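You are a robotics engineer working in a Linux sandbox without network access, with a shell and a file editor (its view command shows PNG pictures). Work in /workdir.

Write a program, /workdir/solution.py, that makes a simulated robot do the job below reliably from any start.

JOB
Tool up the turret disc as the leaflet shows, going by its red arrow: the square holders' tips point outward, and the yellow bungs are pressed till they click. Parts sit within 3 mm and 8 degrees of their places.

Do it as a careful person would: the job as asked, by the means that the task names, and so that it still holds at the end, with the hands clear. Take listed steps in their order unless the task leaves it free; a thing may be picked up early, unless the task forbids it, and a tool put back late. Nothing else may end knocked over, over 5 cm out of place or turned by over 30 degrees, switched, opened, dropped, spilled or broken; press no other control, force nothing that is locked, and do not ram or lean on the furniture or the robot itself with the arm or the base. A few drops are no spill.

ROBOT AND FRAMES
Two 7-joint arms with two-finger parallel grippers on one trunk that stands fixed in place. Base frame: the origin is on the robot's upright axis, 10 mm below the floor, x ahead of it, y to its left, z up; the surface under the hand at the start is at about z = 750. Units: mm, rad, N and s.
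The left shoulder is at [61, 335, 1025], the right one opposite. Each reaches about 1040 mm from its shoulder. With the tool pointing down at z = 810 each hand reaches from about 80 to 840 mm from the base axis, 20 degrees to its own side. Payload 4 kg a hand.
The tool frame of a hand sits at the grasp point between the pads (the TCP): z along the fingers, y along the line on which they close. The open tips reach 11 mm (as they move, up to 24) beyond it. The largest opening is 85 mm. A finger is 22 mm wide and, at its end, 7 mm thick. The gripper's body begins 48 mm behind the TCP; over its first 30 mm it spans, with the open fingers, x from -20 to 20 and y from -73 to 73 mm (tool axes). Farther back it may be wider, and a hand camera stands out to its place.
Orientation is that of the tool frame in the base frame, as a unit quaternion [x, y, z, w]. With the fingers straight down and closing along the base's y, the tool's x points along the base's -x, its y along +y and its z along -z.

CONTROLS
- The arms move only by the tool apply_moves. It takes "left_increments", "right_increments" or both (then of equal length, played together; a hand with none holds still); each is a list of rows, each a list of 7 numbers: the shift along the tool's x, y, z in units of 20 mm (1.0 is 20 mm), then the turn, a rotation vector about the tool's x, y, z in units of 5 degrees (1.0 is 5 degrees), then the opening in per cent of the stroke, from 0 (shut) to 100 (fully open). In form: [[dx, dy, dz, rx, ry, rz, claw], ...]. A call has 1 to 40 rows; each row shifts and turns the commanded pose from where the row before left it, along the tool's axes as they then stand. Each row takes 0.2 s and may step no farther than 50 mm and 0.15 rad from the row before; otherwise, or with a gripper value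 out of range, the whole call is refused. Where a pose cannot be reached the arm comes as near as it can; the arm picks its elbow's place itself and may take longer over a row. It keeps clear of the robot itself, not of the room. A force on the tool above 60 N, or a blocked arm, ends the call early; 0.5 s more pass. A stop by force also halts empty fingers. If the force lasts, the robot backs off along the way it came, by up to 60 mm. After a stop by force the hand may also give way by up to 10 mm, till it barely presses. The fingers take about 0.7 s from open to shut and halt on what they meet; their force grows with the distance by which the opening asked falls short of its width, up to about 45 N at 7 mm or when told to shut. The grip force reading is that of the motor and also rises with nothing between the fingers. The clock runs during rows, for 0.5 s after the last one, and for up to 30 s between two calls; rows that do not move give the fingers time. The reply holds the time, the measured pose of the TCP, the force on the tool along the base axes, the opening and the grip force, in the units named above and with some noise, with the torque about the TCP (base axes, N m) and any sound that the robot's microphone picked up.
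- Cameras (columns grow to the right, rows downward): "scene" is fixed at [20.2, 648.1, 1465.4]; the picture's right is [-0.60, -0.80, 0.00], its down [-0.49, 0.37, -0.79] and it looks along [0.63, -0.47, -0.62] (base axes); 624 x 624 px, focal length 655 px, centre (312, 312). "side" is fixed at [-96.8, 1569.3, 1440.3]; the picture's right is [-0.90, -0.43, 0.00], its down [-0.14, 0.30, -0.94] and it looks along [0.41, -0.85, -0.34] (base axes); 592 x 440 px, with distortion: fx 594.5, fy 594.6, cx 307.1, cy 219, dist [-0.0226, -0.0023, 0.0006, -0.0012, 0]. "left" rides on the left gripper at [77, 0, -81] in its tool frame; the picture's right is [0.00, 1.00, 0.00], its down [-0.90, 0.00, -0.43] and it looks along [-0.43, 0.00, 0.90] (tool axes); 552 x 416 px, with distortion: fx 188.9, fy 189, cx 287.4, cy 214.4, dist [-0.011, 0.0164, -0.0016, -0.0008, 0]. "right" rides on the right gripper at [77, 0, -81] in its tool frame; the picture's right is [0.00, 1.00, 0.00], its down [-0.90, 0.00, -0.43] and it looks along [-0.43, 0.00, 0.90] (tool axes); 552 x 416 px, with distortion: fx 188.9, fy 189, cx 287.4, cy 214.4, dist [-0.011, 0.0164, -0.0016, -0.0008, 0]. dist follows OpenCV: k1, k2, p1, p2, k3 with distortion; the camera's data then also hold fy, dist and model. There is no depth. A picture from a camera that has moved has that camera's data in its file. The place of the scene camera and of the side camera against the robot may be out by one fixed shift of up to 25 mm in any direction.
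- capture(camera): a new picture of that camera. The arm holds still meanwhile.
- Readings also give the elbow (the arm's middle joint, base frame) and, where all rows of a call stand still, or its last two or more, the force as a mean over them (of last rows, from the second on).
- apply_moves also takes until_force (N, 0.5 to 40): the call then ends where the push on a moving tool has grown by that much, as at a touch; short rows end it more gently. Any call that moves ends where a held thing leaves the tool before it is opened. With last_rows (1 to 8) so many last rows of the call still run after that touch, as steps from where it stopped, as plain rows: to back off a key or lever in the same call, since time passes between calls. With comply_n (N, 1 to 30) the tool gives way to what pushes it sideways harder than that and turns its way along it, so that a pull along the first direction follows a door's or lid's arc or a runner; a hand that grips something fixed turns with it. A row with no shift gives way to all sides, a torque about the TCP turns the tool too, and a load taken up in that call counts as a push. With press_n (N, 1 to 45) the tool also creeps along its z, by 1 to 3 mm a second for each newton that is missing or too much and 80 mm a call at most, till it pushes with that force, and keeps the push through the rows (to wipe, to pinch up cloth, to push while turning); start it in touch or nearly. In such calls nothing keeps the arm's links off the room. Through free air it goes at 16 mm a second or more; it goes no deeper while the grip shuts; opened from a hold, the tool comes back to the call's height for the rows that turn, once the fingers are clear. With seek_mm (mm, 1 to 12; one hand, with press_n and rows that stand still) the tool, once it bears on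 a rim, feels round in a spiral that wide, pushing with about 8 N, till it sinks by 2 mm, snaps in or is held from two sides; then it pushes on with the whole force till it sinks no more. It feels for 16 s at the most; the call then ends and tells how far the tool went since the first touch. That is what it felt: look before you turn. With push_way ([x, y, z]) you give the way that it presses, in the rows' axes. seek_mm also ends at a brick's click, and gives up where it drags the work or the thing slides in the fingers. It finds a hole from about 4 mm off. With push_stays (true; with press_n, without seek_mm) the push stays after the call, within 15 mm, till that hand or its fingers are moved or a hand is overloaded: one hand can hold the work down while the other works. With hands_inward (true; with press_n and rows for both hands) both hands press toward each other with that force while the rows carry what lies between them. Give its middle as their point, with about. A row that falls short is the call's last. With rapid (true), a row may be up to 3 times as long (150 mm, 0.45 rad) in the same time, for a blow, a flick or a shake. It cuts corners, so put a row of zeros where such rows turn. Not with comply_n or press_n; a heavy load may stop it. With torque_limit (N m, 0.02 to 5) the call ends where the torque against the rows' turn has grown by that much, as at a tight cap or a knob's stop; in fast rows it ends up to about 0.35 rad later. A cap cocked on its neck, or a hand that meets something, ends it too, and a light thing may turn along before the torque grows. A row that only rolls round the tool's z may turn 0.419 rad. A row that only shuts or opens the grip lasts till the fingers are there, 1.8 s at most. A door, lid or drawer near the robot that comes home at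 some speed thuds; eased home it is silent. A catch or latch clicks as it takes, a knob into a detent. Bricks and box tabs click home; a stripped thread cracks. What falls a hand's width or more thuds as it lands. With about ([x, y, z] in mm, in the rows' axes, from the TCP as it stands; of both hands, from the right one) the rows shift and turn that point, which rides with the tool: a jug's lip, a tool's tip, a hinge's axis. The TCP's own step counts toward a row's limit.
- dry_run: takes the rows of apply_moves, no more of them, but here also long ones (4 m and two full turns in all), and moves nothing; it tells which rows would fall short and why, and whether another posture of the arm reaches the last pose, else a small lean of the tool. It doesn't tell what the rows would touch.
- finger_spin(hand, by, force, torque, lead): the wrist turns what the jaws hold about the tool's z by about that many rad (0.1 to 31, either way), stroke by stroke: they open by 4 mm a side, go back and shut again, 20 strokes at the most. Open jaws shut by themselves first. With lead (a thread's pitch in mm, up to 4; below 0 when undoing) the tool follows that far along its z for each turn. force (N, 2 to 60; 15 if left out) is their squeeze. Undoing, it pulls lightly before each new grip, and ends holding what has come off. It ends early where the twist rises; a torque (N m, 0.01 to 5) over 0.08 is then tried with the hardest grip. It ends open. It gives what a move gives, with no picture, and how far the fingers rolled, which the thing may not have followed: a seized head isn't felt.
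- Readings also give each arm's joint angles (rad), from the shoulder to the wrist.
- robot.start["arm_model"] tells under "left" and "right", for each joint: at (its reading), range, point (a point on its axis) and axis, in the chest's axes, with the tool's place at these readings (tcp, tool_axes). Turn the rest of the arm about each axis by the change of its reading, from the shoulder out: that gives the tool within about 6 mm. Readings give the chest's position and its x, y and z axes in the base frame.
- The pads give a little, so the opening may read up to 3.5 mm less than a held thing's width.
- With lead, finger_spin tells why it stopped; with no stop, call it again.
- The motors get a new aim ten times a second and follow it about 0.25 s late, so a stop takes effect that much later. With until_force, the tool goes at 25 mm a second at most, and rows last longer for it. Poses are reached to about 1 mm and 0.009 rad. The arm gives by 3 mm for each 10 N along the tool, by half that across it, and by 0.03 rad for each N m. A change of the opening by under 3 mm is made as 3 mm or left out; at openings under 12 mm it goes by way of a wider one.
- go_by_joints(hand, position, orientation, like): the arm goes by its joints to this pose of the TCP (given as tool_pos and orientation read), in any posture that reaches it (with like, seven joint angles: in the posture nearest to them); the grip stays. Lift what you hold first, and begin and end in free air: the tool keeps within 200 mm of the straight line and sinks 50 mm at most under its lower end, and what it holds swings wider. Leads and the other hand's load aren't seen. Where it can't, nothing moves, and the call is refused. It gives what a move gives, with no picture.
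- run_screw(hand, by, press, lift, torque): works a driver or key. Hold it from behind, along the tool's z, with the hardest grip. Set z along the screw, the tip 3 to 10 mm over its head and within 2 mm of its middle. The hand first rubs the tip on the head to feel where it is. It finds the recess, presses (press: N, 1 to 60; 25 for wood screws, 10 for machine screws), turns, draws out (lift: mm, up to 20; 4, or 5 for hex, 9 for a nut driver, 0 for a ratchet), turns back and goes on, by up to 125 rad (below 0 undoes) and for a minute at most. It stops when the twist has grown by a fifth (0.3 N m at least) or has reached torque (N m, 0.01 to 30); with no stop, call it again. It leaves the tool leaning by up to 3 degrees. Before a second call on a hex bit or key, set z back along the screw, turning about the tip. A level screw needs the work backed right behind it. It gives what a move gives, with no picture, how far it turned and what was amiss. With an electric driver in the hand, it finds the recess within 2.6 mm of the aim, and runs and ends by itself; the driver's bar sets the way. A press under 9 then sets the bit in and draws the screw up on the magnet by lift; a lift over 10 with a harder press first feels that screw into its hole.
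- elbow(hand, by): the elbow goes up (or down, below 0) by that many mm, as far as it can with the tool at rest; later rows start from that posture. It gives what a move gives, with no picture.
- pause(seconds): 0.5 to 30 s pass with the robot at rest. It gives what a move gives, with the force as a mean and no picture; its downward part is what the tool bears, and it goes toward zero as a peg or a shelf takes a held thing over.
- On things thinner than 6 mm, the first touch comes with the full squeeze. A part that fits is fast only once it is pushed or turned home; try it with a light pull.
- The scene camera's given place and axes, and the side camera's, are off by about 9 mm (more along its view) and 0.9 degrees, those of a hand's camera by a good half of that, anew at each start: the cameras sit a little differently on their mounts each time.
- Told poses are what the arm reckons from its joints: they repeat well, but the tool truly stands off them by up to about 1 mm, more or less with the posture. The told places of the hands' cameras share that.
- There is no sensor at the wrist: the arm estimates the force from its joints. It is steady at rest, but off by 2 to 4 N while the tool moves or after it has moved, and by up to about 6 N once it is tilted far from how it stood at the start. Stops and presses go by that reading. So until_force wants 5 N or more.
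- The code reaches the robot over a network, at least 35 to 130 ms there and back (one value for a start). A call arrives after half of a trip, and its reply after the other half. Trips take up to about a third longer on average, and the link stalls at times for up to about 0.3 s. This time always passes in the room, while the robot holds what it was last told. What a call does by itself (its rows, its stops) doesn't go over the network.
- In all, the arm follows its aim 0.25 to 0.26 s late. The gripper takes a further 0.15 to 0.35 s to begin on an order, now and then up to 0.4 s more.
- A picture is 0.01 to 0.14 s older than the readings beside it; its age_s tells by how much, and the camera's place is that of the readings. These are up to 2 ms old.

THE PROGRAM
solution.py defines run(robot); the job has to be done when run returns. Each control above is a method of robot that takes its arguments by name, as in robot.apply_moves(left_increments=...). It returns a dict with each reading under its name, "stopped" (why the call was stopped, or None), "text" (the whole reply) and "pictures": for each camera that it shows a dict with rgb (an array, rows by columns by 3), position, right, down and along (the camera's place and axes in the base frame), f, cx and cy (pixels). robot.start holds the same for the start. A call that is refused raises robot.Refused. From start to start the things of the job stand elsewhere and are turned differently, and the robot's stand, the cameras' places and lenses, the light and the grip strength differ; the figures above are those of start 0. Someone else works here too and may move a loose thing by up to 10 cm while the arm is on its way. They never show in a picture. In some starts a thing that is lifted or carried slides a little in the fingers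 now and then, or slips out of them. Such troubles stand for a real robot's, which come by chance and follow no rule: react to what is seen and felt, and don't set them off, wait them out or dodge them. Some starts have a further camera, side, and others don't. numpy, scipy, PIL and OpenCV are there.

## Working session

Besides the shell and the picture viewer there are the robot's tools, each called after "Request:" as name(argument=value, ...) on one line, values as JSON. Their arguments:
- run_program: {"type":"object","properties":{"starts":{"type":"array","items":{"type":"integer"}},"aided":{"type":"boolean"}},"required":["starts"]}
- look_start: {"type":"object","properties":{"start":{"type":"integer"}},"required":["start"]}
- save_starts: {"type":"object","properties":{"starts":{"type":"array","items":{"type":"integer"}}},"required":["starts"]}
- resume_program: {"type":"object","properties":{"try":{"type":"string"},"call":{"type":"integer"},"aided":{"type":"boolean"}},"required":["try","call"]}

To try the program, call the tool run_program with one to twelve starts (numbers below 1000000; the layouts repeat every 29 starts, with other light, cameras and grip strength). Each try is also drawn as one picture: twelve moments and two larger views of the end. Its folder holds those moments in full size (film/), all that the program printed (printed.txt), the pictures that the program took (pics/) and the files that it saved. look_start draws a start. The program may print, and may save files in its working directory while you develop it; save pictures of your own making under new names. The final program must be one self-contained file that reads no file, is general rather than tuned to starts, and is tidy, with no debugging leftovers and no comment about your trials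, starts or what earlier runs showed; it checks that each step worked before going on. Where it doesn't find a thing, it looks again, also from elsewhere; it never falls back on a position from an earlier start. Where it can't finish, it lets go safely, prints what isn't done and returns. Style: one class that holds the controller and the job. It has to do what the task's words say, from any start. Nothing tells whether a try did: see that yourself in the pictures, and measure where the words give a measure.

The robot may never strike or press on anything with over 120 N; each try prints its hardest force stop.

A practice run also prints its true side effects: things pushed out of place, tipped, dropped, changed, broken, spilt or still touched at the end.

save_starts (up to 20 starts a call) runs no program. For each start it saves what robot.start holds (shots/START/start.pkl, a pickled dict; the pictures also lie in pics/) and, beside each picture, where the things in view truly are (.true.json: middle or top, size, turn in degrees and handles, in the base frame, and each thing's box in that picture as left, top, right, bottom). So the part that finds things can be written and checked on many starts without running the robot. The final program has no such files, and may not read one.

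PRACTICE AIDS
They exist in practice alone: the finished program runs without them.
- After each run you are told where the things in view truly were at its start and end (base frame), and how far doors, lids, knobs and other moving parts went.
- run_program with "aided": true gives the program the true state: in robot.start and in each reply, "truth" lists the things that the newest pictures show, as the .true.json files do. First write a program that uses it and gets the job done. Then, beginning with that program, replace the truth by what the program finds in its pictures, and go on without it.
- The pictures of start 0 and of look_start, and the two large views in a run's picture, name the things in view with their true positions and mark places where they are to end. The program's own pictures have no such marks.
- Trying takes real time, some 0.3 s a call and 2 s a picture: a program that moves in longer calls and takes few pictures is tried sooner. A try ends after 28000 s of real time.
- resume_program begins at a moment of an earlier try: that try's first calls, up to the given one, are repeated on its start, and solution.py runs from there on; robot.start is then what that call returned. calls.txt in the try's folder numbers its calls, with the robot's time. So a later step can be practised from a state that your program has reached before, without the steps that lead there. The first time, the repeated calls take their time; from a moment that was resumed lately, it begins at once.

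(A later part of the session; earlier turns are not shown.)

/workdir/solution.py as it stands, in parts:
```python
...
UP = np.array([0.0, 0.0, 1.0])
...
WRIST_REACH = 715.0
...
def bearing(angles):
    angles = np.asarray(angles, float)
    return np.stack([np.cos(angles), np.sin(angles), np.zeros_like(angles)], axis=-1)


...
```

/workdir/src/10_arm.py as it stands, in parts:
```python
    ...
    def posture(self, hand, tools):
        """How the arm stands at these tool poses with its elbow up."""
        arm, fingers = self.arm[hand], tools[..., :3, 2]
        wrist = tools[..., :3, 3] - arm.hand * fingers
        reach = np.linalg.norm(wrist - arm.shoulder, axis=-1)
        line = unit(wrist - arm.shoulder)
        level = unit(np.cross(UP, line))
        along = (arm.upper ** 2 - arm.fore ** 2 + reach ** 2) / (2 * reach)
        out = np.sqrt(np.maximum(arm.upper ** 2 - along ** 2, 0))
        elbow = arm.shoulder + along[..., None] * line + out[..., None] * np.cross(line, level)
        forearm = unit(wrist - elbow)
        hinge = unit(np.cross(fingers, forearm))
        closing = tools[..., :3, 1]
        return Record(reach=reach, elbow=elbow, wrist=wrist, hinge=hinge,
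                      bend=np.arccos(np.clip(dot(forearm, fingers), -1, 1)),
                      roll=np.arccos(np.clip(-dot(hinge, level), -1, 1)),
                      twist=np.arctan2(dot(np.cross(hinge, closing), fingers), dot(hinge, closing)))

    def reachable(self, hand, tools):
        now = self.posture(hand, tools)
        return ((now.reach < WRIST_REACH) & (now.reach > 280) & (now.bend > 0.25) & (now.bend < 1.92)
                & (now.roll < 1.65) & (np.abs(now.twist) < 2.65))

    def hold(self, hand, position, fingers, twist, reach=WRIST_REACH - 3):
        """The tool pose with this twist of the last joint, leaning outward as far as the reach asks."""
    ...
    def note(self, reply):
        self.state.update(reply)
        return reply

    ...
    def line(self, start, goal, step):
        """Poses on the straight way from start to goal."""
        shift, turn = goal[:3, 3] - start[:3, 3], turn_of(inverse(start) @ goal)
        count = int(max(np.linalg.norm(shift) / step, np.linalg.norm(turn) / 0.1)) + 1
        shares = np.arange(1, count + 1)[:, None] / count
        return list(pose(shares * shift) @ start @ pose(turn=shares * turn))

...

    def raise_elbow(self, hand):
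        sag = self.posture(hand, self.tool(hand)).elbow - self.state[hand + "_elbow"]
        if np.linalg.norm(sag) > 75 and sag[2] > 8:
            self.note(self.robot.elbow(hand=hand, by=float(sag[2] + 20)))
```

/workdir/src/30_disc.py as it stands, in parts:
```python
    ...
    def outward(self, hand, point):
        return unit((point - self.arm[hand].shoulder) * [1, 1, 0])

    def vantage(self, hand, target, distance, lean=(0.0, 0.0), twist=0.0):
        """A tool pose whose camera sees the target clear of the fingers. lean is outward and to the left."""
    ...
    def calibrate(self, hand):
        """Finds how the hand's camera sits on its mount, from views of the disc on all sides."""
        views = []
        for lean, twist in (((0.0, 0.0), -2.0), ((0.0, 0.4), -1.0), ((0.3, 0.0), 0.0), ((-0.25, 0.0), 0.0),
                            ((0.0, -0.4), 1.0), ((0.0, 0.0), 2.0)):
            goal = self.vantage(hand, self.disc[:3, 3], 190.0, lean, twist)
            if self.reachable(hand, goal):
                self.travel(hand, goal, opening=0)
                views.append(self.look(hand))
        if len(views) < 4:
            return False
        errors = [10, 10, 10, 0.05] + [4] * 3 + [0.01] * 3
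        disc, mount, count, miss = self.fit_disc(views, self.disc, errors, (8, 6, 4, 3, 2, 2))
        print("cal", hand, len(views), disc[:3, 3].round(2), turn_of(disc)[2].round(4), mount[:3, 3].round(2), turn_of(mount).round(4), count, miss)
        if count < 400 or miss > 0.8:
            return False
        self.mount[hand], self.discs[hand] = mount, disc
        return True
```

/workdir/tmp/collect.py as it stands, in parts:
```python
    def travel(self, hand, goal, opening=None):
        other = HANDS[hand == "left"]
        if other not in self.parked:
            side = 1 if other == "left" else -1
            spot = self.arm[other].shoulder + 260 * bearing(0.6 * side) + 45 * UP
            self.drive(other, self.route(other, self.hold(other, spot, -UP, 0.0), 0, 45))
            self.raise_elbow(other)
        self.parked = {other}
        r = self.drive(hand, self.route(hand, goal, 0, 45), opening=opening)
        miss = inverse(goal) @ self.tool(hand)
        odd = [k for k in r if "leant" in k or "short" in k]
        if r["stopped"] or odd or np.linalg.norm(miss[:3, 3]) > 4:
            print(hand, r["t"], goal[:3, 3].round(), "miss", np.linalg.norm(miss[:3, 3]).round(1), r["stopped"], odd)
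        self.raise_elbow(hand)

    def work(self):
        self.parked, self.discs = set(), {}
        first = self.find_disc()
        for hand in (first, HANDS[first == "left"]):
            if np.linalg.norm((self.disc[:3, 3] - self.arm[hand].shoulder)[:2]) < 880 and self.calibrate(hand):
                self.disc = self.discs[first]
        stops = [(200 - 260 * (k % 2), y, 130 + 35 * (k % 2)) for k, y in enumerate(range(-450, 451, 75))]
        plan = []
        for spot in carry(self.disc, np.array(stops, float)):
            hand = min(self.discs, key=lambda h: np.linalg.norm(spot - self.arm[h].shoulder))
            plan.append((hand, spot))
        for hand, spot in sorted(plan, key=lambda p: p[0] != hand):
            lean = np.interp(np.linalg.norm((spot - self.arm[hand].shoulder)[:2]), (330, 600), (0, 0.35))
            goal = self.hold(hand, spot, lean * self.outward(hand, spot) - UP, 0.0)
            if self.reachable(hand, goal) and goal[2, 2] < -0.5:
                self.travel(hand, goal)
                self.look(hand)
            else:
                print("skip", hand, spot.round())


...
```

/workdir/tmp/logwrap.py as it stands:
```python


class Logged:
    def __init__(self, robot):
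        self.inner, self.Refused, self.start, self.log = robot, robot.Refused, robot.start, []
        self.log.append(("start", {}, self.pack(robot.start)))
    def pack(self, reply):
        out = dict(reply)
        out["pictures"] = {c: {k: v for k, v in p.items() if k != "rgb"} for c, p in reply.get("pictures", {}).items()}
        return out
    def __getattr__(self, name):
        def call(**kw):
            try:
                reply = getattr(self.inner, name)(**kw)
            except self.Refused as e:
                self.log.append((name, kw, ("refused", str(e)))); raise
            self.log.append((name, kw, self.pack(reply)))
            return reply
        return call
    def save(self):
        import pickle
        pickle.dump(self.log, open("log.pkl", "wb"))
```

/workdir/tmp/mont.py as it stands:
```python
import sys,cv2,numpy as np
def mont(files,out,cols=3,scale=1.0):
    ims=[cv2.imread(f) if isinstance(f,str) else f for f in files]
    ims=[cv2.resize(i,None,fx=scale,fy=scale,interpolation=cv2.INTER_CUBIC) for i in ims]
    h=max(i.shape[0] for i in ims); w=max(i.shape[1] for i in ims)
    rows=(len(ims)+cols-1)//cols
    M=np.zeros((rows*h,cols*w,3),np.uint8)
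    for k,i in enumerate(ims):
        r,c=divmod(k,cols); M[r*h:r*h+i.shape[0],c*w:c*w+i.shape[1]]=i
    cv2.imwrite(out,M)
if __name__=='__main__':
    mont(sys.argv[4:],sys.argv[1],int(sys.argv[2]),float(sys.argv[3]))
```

```bash
cd /workdir && python - <<'E'
import re
p='src/10_arm.py'; s=open(p).read()
s=s[:s.index('    def raise_elbow')]+'''    def raise_elbow(self, hand):
        """Brings a sunken elbow up again, and a shoulder that has swung through back round."""
        tool, joints = self.tool(hand), self.state[hand + "_joint angles"]
        sag = self.posture(hand, tool).elbow[2] - self.state[hand + "_elbow"][2]
        if abs(joints[2]) > 1.9 and tool[2, 3] > self.arm[hand].shoulder[2] - 110:
            out = self.outward(hand, tool[:3, 3])
            swing = np.arctan2(out[1], out[0]) * (-1 if hand == "left" else 1)
            self.note(self.robot.go_by_joints(hand=hand, position=self.state[hand + "_tool_pos"],
                                              orientation=self.state[hand + "_orientation"],
                                              like=[float(swing), 0.5, 0.0, 1.5, 0.0, 1.0, joints[6]]))
            self.aim[hand] = self.tool(hand)
        elif sag > 25:
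            self.note(self.robot.elbow(hand=hand, by=float(sag - 8)))
'''
s=s.replace('''(now.reach < WRIST_REACH) & (now.reach > 280) & (now.bend > 0.25) & (now.bend < 1.92)
                & (now.roll < 1.65) & (np.abs(now.twist) < 2.65))''','''(now.reach < WRIST_REACH) & (now.reach > 220) & (now.bend > 0.25) & (now.bend < 1.92)
                & (now.roll < 1.65) & (np.abs(now.twist) < 2.65) & (now.lift < 1.42))''')
s=s.replace('''hinge=hinge,
''','''hinge=hinge,
                      lift=np.arcsin(line[..., 2]) + np.arctan2(out, along),
''')
open(p,'w').write(s)
p='src/30_disc.py'; s=open(p).read()
s=s.replace('''        for lean, twist in (((0.0, 0.0), -2.0), ((0.0, 0.4), -1.0), ((0.3, 0.0), 0.0), ((-0.25, 0.0), 0.0),
                            ((0.0, -0.4), 1.0), ((0.0, 0.0), 2.0)):
            goal = self.vantage(hand, self.disc[:3, 3], 190.0, lean, twist)
''','''        left = np.cross(UP, self.outward(hand, self.disc[:3, 3]))
        for lean, twist, aside in (((0.0, 0.0), -2.0, 0), ((0.0, 0.4), -1.0, 0), ((0.2, 0.0), 0.0, -130),
                                   ((-0.25, 0.0), 0.0, 0), ((0.2, 0.0), 0.0, 130), ((0.0, -0.4), 1.0, 0),
                                   ((0.0, 0.0), 2.0, 0)):
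            goal = self.vantage(hand, self.disc[:3, 3] + aside * left, 200.0, lean, twist)
''')
open(p,'w').write(s)
p='tmp/collect.py'; s=open(p).read()
s=s.replace('260 * bearing(0.6 * side) + 45 * UP','400 * bearing(0.7 * side) - 25 * UP').replace('(200 - 260 * (k % 2)','(165 - 225 * (k % 2)')
s=s.replace('''            if self.reachable(hand, goal) and goal[2, 2] < -0.5:''','''            if not self.reachable(hand, goal):
                goal = self.hold(hand, spot + 60 * self.outward(hand, spot), -UP, 0.0)
            if self.reachable(hand, goal) and goal[2, 2] < -0.5:''')
open(p,'w').write(s)
E
cat src/*.py tmp/collect.py tmp/logwrap.py > solution.py; python -c "import ast;ast.parse(open('solution.py').read())"
```

```text
(no output)
```

Request:
run_program(starts=[0,7,9,14,15,18,19,23,26,28])

```text
start 0: the program ran to its end; ended at 138 s after 62 calls; force stops 0; side effects: none; picture: runs/009_start0/film.png
truly, at the start (base frame, mm): roughing holder middle [499.0, 425.0, 787.0], turned -164.0 degrees; finishing holder middle [416.0, 370.0, 779.0], turned 176.0 degrees; round holder middle [671.0, 566.0, 780.0], turned 60.0 degrees; reducing sleeve middle [477.0, 284.0, 767.0], turned 85.0 degrees; coated drill middle [619.0, -25.0, 805.0], turned -68.0 degrees; round holder middle [747.0, 349.0, 788.0], turned -91.0 degrees; reducing sleeve middle [643.0, -275.0, 767.0], turned -24.0 degrees; countersink middle [556.0, -126.0, 787.0], turned -69.0 degrees; round holder middle [649.0, 316.0, 780.0], turned 20.0 degrees; reducing sleeve middle [849.0, -109.0, 767.0], turned -147.0 degrees; reamer middle [659.0, -127.0, 810.0], turned -68.0 degrees; station bung middle [515.0, -14.0, 763.0], turned -77.0 degrees; station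 bung middle [512.0, -71.0, 763.0], turned -71.0 degrees; station bung middle [540.0, -241.0, 763.0], turned -155.0 degrees; drill block middle [639.0, -76.0, 765.0], turned -68.0 degrees; short nylon block middle [520.0, 395.0, 769.0], turned -74.0 degrees
truly, at the end (base frame, mm): roughing holder middle [499.0, 425.0, 787.0], turned -164.0 degrees; finishing holder middle [416.0, 370.0, 779.0], turned 176.0 degrees; round holder middle [671.0, 566.0, 780.0], turned 60.0 degrees; reducing sleeve middle [477.0, 284.0, 767.0], turned 85.0 degrees; coated drill middle [619.0, -25.0, 805.0], turned -68.0 degrees; round holder middle [747.0, 349.0, 788.0], turned -91.0 degrees; reducing sleeve middle [643.0, -275.0, 767.0], turned -24.0 degrees; countersink middle [556.0, -126.0, 787.0], turned -69.0 degrees; round holder middle [649.0, 316.0, 780.0], turned 20.0 degrees; reducing sleeve middle [849.0, -109.0, 767.0], turned -147.0 degrees; reamer middle [659.0, -127.0, 810.0], turned -68.0 degrees; station bung middle [515.0, -14.0, 763.0], turned -77.0 degrees; station bung middle [512.0, -71.0, 763.0], turned -71.0 degrees; station bung middle [540.0, -241.0, 763.0], turned -155.0 degrees; drill block middle [639.0, -76.0, 765.0], turned -68.0 degrees; short nylon block middle [520.0, 395.0, 769.0], turned -74.0 degrees
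cal left 7 [619.23 171.06 815.48] -3.0045 [ 3.62 -2.53  1.05] [-0.0103 -0.0061  0.0068] 1132 0.1958941804484663
cal right 7 [619.06 171.1  815.52] -3.0034 [1.48 0.95 9.24] [-0.0068  0.0029  0.0028] 1299 0.3697797639458046

start 7: the program ran to its end; ended at 92 s after 45 calls; force stops 0; side effects: none; picture: runs/009_start7/film.png
truly, at the start (base frame, mm): roughing holder middle [598.0, -285.0, 770.0], turned 142.0 degrees; finishing holder middle [516.0, -173.0, 778.0], turned 122.0 degrees; round holder middle [928.0, -223.0, 771.0], turned 81.0 degrees; reducing sleeve middle [335.0, -791.0, 758.0], turned -3.0 degrees; coated drill middle [493.0, -678.0, 795.0], turned -150.0 degrees; round holder middle [795.0, -321.0, 771.0], turned -170.0 degrees; reducing sleeve middle [236.0, -594.0, 758.0], turned 168.0 degrees; countersink middle [127.0, -638.0, 778.0], turned 65.0 degrees; round holder middle [666.0, -348.0, 779.0], turned -131.0 degrees; reducing sleeve middle [628.0, -554.0, 758.0], turned -22.0 degrees; reamer middle [398.0, -732.0, 801.0], turned -150.0 degrees; station bung middle [361.0, -546.0, 754.0], turned -104.0 degrees; station bung middle [306.0, -608.0, 754.0], turned -30.0 degrees; station bung middle [306.0, -503.0, 754.0], turned -133.0 degrees; short nylon block middle [552.0, -165.0, 760.0], turned -148.0 degrees; drill block middle [446.0, -705.0, 756.0], turned -150.0 degrees
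truly, at the end (base frame, mm): roughing holder middle [598.0, -285.0, 770.0], turned 142.0 degrees; finishing holder middle [516.0, -173.0, 778.0], turned 122.0 degrees; round holder middle [928.0, -223.0, 771.0], turned 81.0 degrees; reducing sleeve middle [335.0, -791.0, 758.0], turned -3.0 degrees; coated drill middle [493.0, -678.0, 795.0], turned -150.0 degrees; round holder middle [795.0, -321.0, 771.0], turned -170.0 degrees; reducing sleeve middle [236.0, -594.0, 758.0], turned 168.0 degrees; countersink middle [127.0, -638.0, 778.0], turned 65.0 degrees; round holder middle [666.0, -348.0, 779.0], turned -131.0 degrees; reducing sleeve middle [628.0, -554.0, 758.0], turned -22.0 degrees; reamer middle [398.0, -732.0, 801.0], turned -150.0 degrees; station bung middle [361.0, -546.0, 754.0], turned -104.0 degrees; station bung middle [306.0, -608.0, 754.0], turned -30.0 degrees; station bung middle [306.0, -503.0, 754.0], turned -133.0 degrees; drill block middle [446.0, -705.0, 756.0], turned -150.0 degrees
cal right 7 [ 498.37 -454.72  806.74] 2.4436 [-2.08  2.11 -8.11] [-0.0121  0.0028  0.0058] 1119 0.22025353050551183

start 9: the program ran to its end; ended at 141 s after 63 calls; force stops 0; side effects: none; picture: runs/009_start9/film.png
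truly, at the start (base frame, mm): roughing holder middle [614.0, -97.0, 782.0], turned 166.0 degrees; finishing holder middle [598.0, -165.0, 782.0], turned 166.0 degrees; round holder middle [716.0, 18.0, 775.0], turned 40.0 degrees; reducing sleeve middle [485.0, -479.0, 762.0], turned -110.0 degrees; coated drill middle [569.0, -572.0, 799.0], turned -112.0 degrees; round holder middle [874.0, -259.0, 775.0], turned -45.0 degrees; reducing sleeve middle [403.0, -497.0, 762.0], turned -137.0 degrees; countersink middle [304.0, -719.0, 782.0], turned 79.0 degrees; round holder middle [779.0, -265.0, 775.0], turned -127.0 degrees; reducing sleeve middle [698.0, -416.0, 762.0], turned 150.0 degrees; reamer middle [528.0, -674.0, 805.0], turned -112.0 degrees; station bung middle [351.0, -352.0, 758.0], turned -25.0 degrees; station bung middle [297.0, -556.0, 758.0], turned 153.0 degrees; station bung middle [395.0, -598.0, 758.0], turned -124.0 degrees; drill block middle [549.0, -623.0, 760.0], turned -112.0 degrees; short nylon block middle [617.0, -133.0, 764.0], turned -104.0 degrees
truly, at the end (base frame, mm): roughing holder middle [614.0, -97.0, 782.0], turned 166.0 degrees; finishing holder middle [598.0, -165.0, 782.0], turned 166.0 degrees; round holder middle [716.0, 18.0, 775.0], turned 40.0 degrees; reducing sleeve middle [485.0, -479.0, 762.0], turned -110.0 degrees; coated drill middle [569.0, -572.0, 799.0], turned -112.0 degrees; round holder middle [874.0, -259.0, 775.0], turned -45.0 degrees; reducing sleeve middle [403.0, -497.0, 762.0], turned -137.0 degrees; countersink middle [304.0, -719.0, 782.0], turned 79.0 degrees; round holder middle [779.0, -265.0, 775.0], turned -127.0 degrees; reducing sleeve middle [698.0, -416.0, 762.0], turned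 150.0 degrees; reamer middle [528.0, -674.0, 805.0], turned -112.0 degrees; station bung middle [351.0, -352.0, 758.0], turned -25.0 degrees; station bung middle [297.0, -556.0, 758.0], turned 153.0 degrees; station bung middle [395.0, -598.0, 758.0], turned -124.0 degrees; short nylon block middle [617.0, -133.0, 764.0], turned -104.0 degrees; long nylon block middle [759.0, -137.0, 764.0], turned -122.0 degrees
cal right 7 [ 559.14 -336.37  809.56] 2.5863 [-1.59 -4.88  4.79] [-0.0114 -0.0139 -0.0005] 1211 0.22899155218540915
cal left 7 [ 559.51 -336.39  810.54] 2.5853 [-0.4  -0.81 -2.02] [-0.0066  0.0119 -0.0038] 1311 0.36334364153202736

start 14: the program ran to its end; ended at 145 s after 63 calls; force stops 0; side effects: none; picture: runs/009_start14/film.png
truly, at the start (base frame, mm): roughing holder middle [533.0, 356.0, 763.0], turned -159.0 degrees; finishing holder middle [376.0, 329.0, 763.0], turned 123.0 degrees; round holder middle [615.0, 524.0, 772.0], turned -85.0 degrees; reducing sleeve middle [658.0, 306.0, 751.0], turned 11.0 degrees; coated drill middle [742.0, -28.0, 788.0], turned -69.0 degrees; round holder middle [621.0, 454.0, 772.0], turned -85.0 degrees; reducing sleeve middle [442.0, -3.0, 751.0], turned 158.0 degrees; countersink middle [848.0, -170.0, 771.0], turned 6.0 degrees; round holder middle [627.0, 384.0, 772.0], turned -85.0 degrees; reducing sleeve middle [652.0, -78.0, 751.0], turned 154.0 degrees; reamer middle [780.0, -131.0, 794.0], turned -69.0 degrees; station bung middle [575.0, 14.0, 747.0], turned 149.0 degrees; station bung middle [652.0, -205.0, 747.0], turned 179.0 degrees; station bung middle [599.0, -160.0, 747.0], turned -98.0 degrees; short nylon block middle [446.0, 385.0, 799.0], turned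 75.0 degrees; long nylon block middle [621.0, 454.0, 753.0], turned -85.0 degrees
truly, at the end (base frame, mm): roughing holder middle [533.0, 356.0, 763.0], turned -159.0 degrees; finishing holder middle [376.0, 329.0, 763.0], turned 123.0 degrees; round holder middle [615.0, 524.0, 772.0], turned -85.0 degrees; reducing sleeve middle [658.0, 306.0, 751.0], turned 11.0 degrees; coated drill middle [742.0, -28.0, 788.0], turned -69.0 degrees; round holder middle [621.0, 454.0, 772.0], turned -85.0 degrees; reducing sleeve middle [442.0, -3.0, 751.0], turned 158.0 degrees; countersink middle [848.0, -170.0, 771.0], turned 6.0 degrees; round holder middle [627.0, 384.0, 772.0], turned -85.0 degrees; reducing sleeve middle [652.0, -78.0, 751.0], turned 154.0 degrees; reamer middle [780.0, -131.0, 794.0], turned -69.0 degrees; station bung middle [575.0, 14.0, 747.0], turned 149.0 degrees; station bung middle [652.0, -205.0, 747.0], turned 179.0 degrees; station bung middle [599.0, -160.0, 747.0], turned -98.0 degrees; turret leaflet middle [855.0, 284.0, 866.0], turned -75.0 degrees; drill block middle [761.0, -80.0, 749.0], turned -69.0 degrees
cal left 7 [597.85 165.28 798.8 ] -2.9052 [-0.4  -5.48  0.17] [-0.0044  0.0039  0.005 ] 1019 0.23351174049020024
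cal right 7 [596.81 165.06 799.25] -2.9048 [0.4  0.87 2.85] [-0.0022 -0.0041 -0.0116] 1249 0.20288085126718128

start 15: the program ran to its end; ended at 94 s after 46 calls; force stops 0; side effects: none; picture: runs/009_start15/film.png
truly, at the start (base frame, mm): roughing holder middle [617.0, -233.0, 767.0], turned -83.0 degrees; finishing holder middle [469.0, -372.0, 767.0], turned -2.0 degrees; round holder middle [746.0, -364.0, 768.0], turned 33.0 degrees; reducing sleeve middle [554.0, -666.0, 755.0], turned 52.0 degrees; coated drill middle [290.0, -710.0, 793.0], turned -138.0 degrees; round holder middle [677.0, -592.0, 776.0], turned -150.0 degrees; reducing sleeve middle [321.0, -630.0, 755.0], turned -106.0 degrees; countersink middle [355.0, -459.0, 775.0], turned 39.0 degrees; round holder middle [607.0, -480.0, 768.0], turned -161.0 degrees; reducing sleeve middle [418.0, -721.0, 755.0], turned -63.0 degrees; reamer middle [208.0, -784.0, 798.0], turned -138.0 degrees; station bung middle [211.0, -528.0, 752.0], turned -1.0 degrees; station bung middle [214.0, -628.0, 752.0], turned -122.0 degrees; station bung middle [119.0, -589.0, 752.0], turned 160.0 degrees; drill block middle [249.0, -747.0, 753.0], turned -138.0 degrees; turret leaflet middle [557.0, -896.0, 871.0], turned -151.0 degrees
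truly, at the end (base frame, mm): roughing holder middle [617.0, -233.0, 767.0], turned -83.0 degrees; finishing holder middle [469.0, -372.0, 767.0], turned -2.0 degrees; round holder middle [746.0, -364.0, 768.0], turned 33.0 degrees; reducing sleeve middle [554.0, -666.0, 755.0], turned 52.0 degrees; coated drill middle [290.0, -710.0, 793.0], turned -138.0 degrees; round holder middle [677.0, -592.0, 776.0], turned -150.0 degrees; reducing sleeve middle [321.0, -630.0, 755.0], turned -106.0 degrees; countersink middle [355.0, -459.0, 775.0], turned 39.0 degrees; round holder middle [607.0, -480.0, 768.0], turned -161.0 degrees; reducing sleeve middle [418.0, -721.0, 755.0], turned -63.0 degrees; reamer middle [208.0, -784.0, 798.0], turned -138.0 degrees; station bung middle [211.0, -528.0, 752.0], turned -1.0 degrees; station bung middle [214.0, -628.0, 752.0], turned -122.0 degrees; station bung middle [119.0, -589.0, 752.0], turned 160.0 degrees; drill block middle [249.0, -747.0, 753.0], turned -138.0 degrees
cal right 7 [ 447.37 -567.35  804.28] 2.155 [ 0.31  0.08 -1.39] [ 0.0007  0.0012 -0.0009] 1033 0.34667402845564116

start 18: the program ran to its end; ended at 136 s after 62 calls; force stops 0; side effects: none; picture: runs/009_start18/film.png
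truly, at the start (base frame, mm): roughing holder middle [632.0, 322.0, 769.0], turned -174.0 degrees; finishing holder middle [650.0, 145.0, 777.0], turned -179.0 degrees; round holder middle [643.0, 418.0, 770.0], turned -55.0 degrees; reducing sleeve middle [563.0, -154.0, 757.0], turned 67.0 degrees; coated drill middle [668.0, -194.0, 794.0], turned -93.0 degrees; round holder middle [766.0, 215.0, 770.0], turned 134.0 degrees; reducing sleeve middle [555.0, -23.0, 757.0], turned 39.0 degrees; countersink middle [758.0, -197.0, 777.0], turned 82.0 degrees; round holder middle [845.0, 184.0, 778.0], turned -122.0 degrees; reducing sleeve middle [480.0, -347.0, 757.0], turned 63.0 degrees; reamer middle [661.0, -304.0, 800.0], turned -93.0 degrees; station bung middle [450.0, -125.0, 753.0], turned 89.0 degrees; station bung middle [512.0, -108.0, 753.0], turned -59.0 degrees; station bung middle [543.0, -244.0, 753.0], turned 119.0 degrees; drill block middle [664.0, -249.0, 755.0], turned -93.0 degrees; short nylon block middle [661.0, 180.0, 759.0], turned -89.0 degrees
truly, at the end (base frame, mm): roughing holder middle [632.0, 322.0, 769.0], turned -174.0 degrees; finishing holder middle [650.0, 145.0, 777.0], turned -179.0 degrees; round holder middle [643.0, 418.0, 770.0], turned -55.0 degrees; reducing sleeve middle [563.0, -154.0, 757.0], turned 67.0 degrees; coated drill middle [668.0, -194.0, 794.0], turned -93.0 degrees; round holder middle [766.0, 215.0, 770.0], turned 134.0 degrees; reducing sleeve middle [555.0, -23.0, 757.0], turned 39.0 degrees; countersink middle [758.0, -197.0, 777.0], turned 82.0 degrees; round holder middle [845.0, 184.0, 778.0], turned -122.0 degrees; reducing sleeve middle [480.0, -347.0, 757.0], turned 63.0 degrees;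 reamer middle [661.0, -304.0, 800.0], turned -93.0 degrees; station bung middle [450.0, -125.0, 753.0], turned 89.0 degrees; station bung middle [512.0, -108.0, 753.0], turned -59.0 degrees; station bung middle [543.0, -244.0, 753.0], turned 119.0 degrees; short nylon block middle [661.0, 180.0, 759.0], turned -89.0 degrees; drill block middle [664.0, -249.0, 755.0], turned -93.0 degrees
cal right 7 [687.89 -11.64 806.31] 2.8892 [-4.49 -0.75  6.78] [-0.0035 -0.0012 -0.0018] 1048 0.18518339526011443
cal left 7 [686.73 -11.33 805.03] 2.8921 [ 2.25 -1.23 -6.96] [ 0.0094  0.0042 -0.0043] 1243 0.247224595898405

start 19: the program ran to its end; ended at 145 s after 63 calls; force stops 0; side effects: none; picture: runs/009_start19/film.png
truly, at the start (base frame, mm): roughing holder middle [443.0, 352.0, 764.0], turned -171.0 degrees; finishing holder middle [442.0, 202.0, 764.0], turned -125.0 degrees; round holder middle [641.0, 298.0, 765.0], turned 4.0 degrees; reducing sleeve middle [476.0, -201.0, 752.0], turned 51.0 degrees; coated drill middle [696.0, -174.0, 790.0], turned -88.0 degrees; round holder middle [744.0, 328.0, 773.0], turned -74.0 degrees; reducing sleeve middle [793.0, 48.0, 752.0], turned 59.0 degrees; countersink middle [710.0, -370.0, 772.0], turned 142.0 degrees; round holder middle [609.0, 197.0, 765.0], turned -178.0 degrees; reducing sleeve middle [619.0, -276.0, 752.0], turned -114.0 degrees; reamer middle [699.0, -284.0, 795.0], turned -88.0 degrees; station bung middle [535.0, -174.0, 749.0], turned -88.0 degrees; station bung middle [453.0, -53.0, 749.0], turned 92.0 degrees; station bung middle [545.0, -350.0, 749.0], turned -121.0 degrees; short nylon block middle [541.0, 278.0, 754.0], turned -92.0 degrees; drill block middle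 [698.0, -229.0, 750.0], turned -88.0 degrees
truly, at the end (base frame, mm): roughing holder middle [443.0, 352.0, 764.0], turned -171.0 degrees; finishing holder middle [442.0, 202.0, 764.0], turned -125.0 degrees; round holder middle [641.0, 298.0, 765.0], turned 4.0 degrees; reducing sleeve middle [476.0, -201.0, 752.0], turned 51.0 degrees; coated drill middle [696.0, -174.0, 790.0], turned -88.0 degrees; round holder middle [744.0, 328.0, 773.0], turned -74.0 degrees; reducing sleeve middle [793.0, 48.0, 752.0], turned 59.0 degrees; countersink middle [710.0, -370.0, 772.0], turned 142.0 degrees; round holder middle [609.0, 197.0, 765.0], turned -178.0 degrees; reducing sleeve middle [619.0, -276.0, 752.0], turned -114.0 degrees; reamer middle [699.0, -284.0, 795.0], turned -88.0 degrees; station bung middle [535.0, -174.0, 749.0], turned -88.0 degrees; station bung middle [453.0, -53.0, 749.0], turned 92.0 degrees; station bung middle [545.0, -350.0, 749.0], turned -121.0 degrees; short nylon block middle [541.0, 278.0, 754.0], turned -92.0 degrees; drill block middle [698.0, -229.0, 750.0], turned -88.0 degrees
cal left 7 [628.25  25.07 801.  ] 3.1085 [-0.68 -5.88 -0.32] [ 0.0055 -0.0042  0.0001] 1273 0.2368909326832547
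cal right 7 [628.25  24.99 801.96] 3.1102 [-1.13 -5.15  0.45] [-0.0075  0.0008 -0.0007] 1138 0.2059733822243779

start 23: the program ran to its end; ended at 148 s after 64 calls; force stops 0; side effects: none; picture: runs/009_start23/film.png
truly, at the start (base frame, mm): roughing holder middle [453.0, 377.0, 776.0], turned -178.0 degrees; finishing holder middle [384.0, 456.0, 768.0], turned -80.0 degrees; round holder middle [562.0, 555.0, 769.0], turned -30.0 degrees; reducing sleeve middle [535.0, -179.0, 756.0], turned 69.0 degrees; coated drill middle [710.0, 32.0, 794.0], turned -77.0 degrees; round holder middle [712.0, 416.0, 777.0], turned -90.0 degrees; reducing sleeve middle [630.0, 14.0, 756.0], turned -63.0 degrees; countersink middle [483.0, -140.0, 776.0], turned -89.0 degrees; round holder middle [589.0, 350.0, 769.0], turned 104.0 degrees; reducing sleeve middle [476.0, 158.0, 756.0], turned -165.0 degrees; reamer middle [735.0, -75.0, 799.0], turned -77.0 degrees; station bung middle [557.0, -2.0, 752.0], turned -82.0 degrees; station bung middle [514.0, -60.0, 752.0], turned -147.0 degrees; station bung middle [579.0, -118.0, 752.0], turned -145.0 degrees; short nylon block middle [466.0, 342.0, 758.0], turned -88.0 degrees; long nylon block middle [712.0, 416.0, 758.0], turned -90.0 degrees
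truly, at the end (base frame, mm): roughing holder middle [453.0, 377.0, 776.0], turned -178.0 degrees; finishing holder middle [384.0, 456.0, 768.0], turned -80.0 degrees; round holder middle [562.0, 555.0, 769.0], turned -30.0 degrees; reducing sleeve middle [535.0, -179.0, 756.0], turned 69.0 degrees; coated drill middle [710.0, 32.0, 794.0], turned -77.0 degrees; round holder middle [712.0, 416.0, 777.0], turned -90.0 degrees; reducing sleeve middle [630.0, 14.0, 756.0], turned -63.0 degrees; countersink middle [483.0, -140.0, 776.0], turned -89.0 degrees; round holder middle [589.0, 350.0, 769.0], turned 104.0 degrees; reducing sleeve middle [476.0, 158.0, 756.0], turned -165.0 degrees; reamer middle [735.0, -75.0, 799.0], turned -77.0 degrees; station bung middle [557.0, -2.0, 752.0], turned -82.0 degrees; station bung middle [514.0, -60.0, 752.0], turned -147.0 degrees; station bung middle [579.0, -118.0, 752.0], turned -145.0 degrees; drill block middle [722.0, -21.0, 754.0], turned -77.0 degrees; short nylon block middle [466.0, 342.0, 758.0], turned -88.0 degrees
cal left 7 [612.75 193.82 804.51] -2.9537 [-1.95 -0.74  4.59] [-0.003  -0.0077 -0.002 ] 1240 0.3380897512955139
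cal right 7 [612.06 194.22 804.4 ] -2.9503 [-0.78  0.14 -0.42] [ 0.0004  0.0036 -0.0013] 1246 0.3294729095601443

start 26: the program ran to its end; ended at 93 s after 45 calls; force stops 0; side effects: none; picture: runs/009_start26/film.png
truly, at the start (base frame, mm): roughing holder middle [735.0, -176.0, 763.0], turned 157.0 degrees; finishing holder middle [690.0, -241.0, 763.0], turned -111.0 degrees; round holder middle [851.0, -166.0, 772.0], turned -127.0 degrees; reducing sleeve middle [531.0, -813.0, 751.0], turned 107.0 degrees; coated drill middle [508.0, -591.0, 789.0], turned -151.0 degrees; round holder middle [955.0, -297.0, 764.0], turned -110.0 degrees; reducing sleeve middle [325.0, -705.0, 751.0], turned -152.0 degrees; countersink middle [425.0, -388.0, 771.0], turned -41.0 degrees; round holder middle [714.0, -444.0, 764.0], turned -48.0 degrees; reducing sleeve middle [667.0, -533.0, 751.0], turned -29.0 degrees; reamer middle [411.0, -643.0, 794.0], turned -151.0 degrees; station bung middle [364.0, -410.0, 748.0], turned 56.0 degrees; station bung middle [283.0, -508.0, 748.0], turned 124.0 degrees; station bung middle [220.0, -602.0, 748.0], turned 66.0 degrees; short nylon block middle [672.0, -140.0, 800.0], turned 81.0 degrees; drill block middle [459.0, -617.0, 749.0], turned -151.0 degrees
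truly, at the end (base frame, mm): roughing holder middle [735.0, -176.0, 763.0], turned 157.0 degrees; finishing holder middle [690.0, -241.0, 763.0], turned -111.0 degrees; round holder middle [851.0, -166.0, 772.0], turned -127.0 degrees; reducing sleeve middle [531.0, -813.0, 751.0], turned 107.0 degrees; coated drill middle [508.0, -591.0, 789.0], turned -151.0 degrees; round holder middle [955.0, -297.0, 764.0], turned -110.0 degrees; reducing sleeve middle [325.0, -705.0, 751.0], turned -152.0 degrees; countersink middle [425.0, -388.0, 771.0], turned -41.0 degrees; round holder middle [714.0, -444.0, 764.0], turned -48.0 degrees; reducing sleeve middle [667.0, -533.0, 751.0], turned -29.0 degrees; reamer middle [411.0, -643.0, 794.0], turned -151.0 degrees; station bung middle [364.0, -410.0, 748.0], turned 56.0 degrees; station bung middle [283.0, -508.0, 748.0], turned 124.0 degrees; station bung middle [220.0, -602.0, 748.0], turned 66.0 degrees; drill block middle [459.0, -617.0, 749.0], turned -151.0 degrees
cal right 7 [ 592.52 -395.28  799.29] 2.471 [-1.36 -1.62 -7.38] [-0.0078 -0.0014 -0.0034] 1135 0.19192276602953198

start 28: the program ran to its end; ended at 142 s after 63 calls; force stops 0; side effects: none; picture: runs/009_start28/film.png
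truly, at the start (base frame, mm): roughing holder middle [526.0, 288.0, 781.0], turned -173.0 degrees; finishing holder middle [461.0, 208.0, 773.0], turned 106.0 degrees; round holder middle [562.0, 384.0, 774.0], turned 152.0 degrees; reducing sleeve middle [584.0, -30.0, 761.0], turned 23.0 degrees; coated drill middle [870.0, -33.0, 799.0], turned -112.0 degrees; round holder middle [644.0, 288.0, 774.0], turned 103.0 degrees; reducing sleeve middle [515.0, -51.0, 761.0], turned 73.0 degrees; countersink middle [650.0, -225.0, 781.0], turned 129.0 degrees; round holder middle [580.0, 145.0, 774.0], turned -49.0 degrees; reducing sleeve middle [672.0, -147.0, 761.0], turned -87.0 degrees; reamer middle [829.0, -135.0, 804.0], turned -112.0 degrees; station bung middle [599.0, -113.0, 758.0], turned 43.0 degrees; station bung middle [758.0, -264.0, 758.0], turned -151.0 degrees; station bung middle [596.0, -328.0, 758.0], turned -55.0 degrees; short nylon block middle [542.0, 254.0, 763.0], turned -83.0 degrees; long nylon block middle [729.0, 298.0, 774.0], turned -82.0 degrees
truly, at the end (base frame, mm): roughing holder middle [526.0, 288.0, 781.0], turned -173.0 degrees; finishing holder middle [461.0, 208.0, 773.0], turned 106.0 degrees; round holder middle [562.0, 384.0, 774.0], turned 152.0 degrees; reducing sleeve middle [584.0, -30.0, 761.0], turned 23.0 degrees; coated drill middle [870.0, -33.0, 799.0], turned -112.0 degrees; round holder middle [644.0, 288.0, 774.0], turned 103.0 degrees; reducing sleeve middle [515.0, -51.0, 761.0], turned 73.0 degrees; countersink middle [650.0, -225.0, 781.0], turned 129.0 degrees; round holder middle [580.0, 145.0, 774.0], turned -49.0 degrees; reducing sleeve middle [672.0, -147.0, 761.0], turned -87.0 degrees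; reamer middle [829.0, -135.0, 804.0], turned -112.0 degrees; station bung middle [599.0, -113.0, 758.0], turned 43.0 degrees; station bung middle [758.0, -264.0, 758.0], turned -151.0 degrees; station bung middle [596.0, -328.0, 758.0], turned -55.0 degrees; long nylon block middle [729.0, 298.0, 774.0], turned -82.0 degrees; drill block middle [849.0, -84.0, 759.0], turned -112.0 degrees
cal left 7 [701.23  16.63 809.64] -3.0101 [-4.15 -1.82 -4.2 ] [-0.0084  0.0044  0.0054] 1242 0.31507896159852844
cal right 7 [701.49  17.   809.23] -3.0108 [-6.19  3.45 -4.8 ] [-0.0023  0.0127  0.0104] 1290 0.24469119733675618
```

```bash
cd /workdir && python - <<'E'
import sys; sys.path.insert(0,'tmp')
import cv2,numpy as np,glob
from mont import mont
def crop(f,x,y,r): 
    im=cv2.imread(f); im=cv2.copyMakeBorder(im,r,r,r,r,0); return cv2.resize(im[y:y+2*r,x:x+2*r],(400,400),interpolation=cv2.INTER_CUBIC)
print([f.split('/')[-1] for f in sorted(glob.glob('runs/004_start0/pics/*.png'))])
fs=sorted(glob.glob('runs/004_start0/pics/*.png'))[4:]
mont(fs[:30],'tmp/a.png',6,0.48)
E
```

```text
['000_left.png', '000_right.png', '000_scene.png', '000_side.png', '002_left.png', '004_left.png', '006_left.png', '009_left.png', '011_left.png', '013_left.png', '016_left.png', '018_left.png', '020_left.png', '023_left.png', '025_left.png', '027_left.png', '030_left.png', '032_left.png', '035_left.png', '037_left.png', '040_left.png', '043_left.png', '045_left.png', '047_left.png', '049_left.png', '052_scene.png', '053_side.png', '055_right.png', '057_right.png', '059_right.png', '062_right.png', '064_right.png', '066_right.png', '067_scene.png', '068_side.png']
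```

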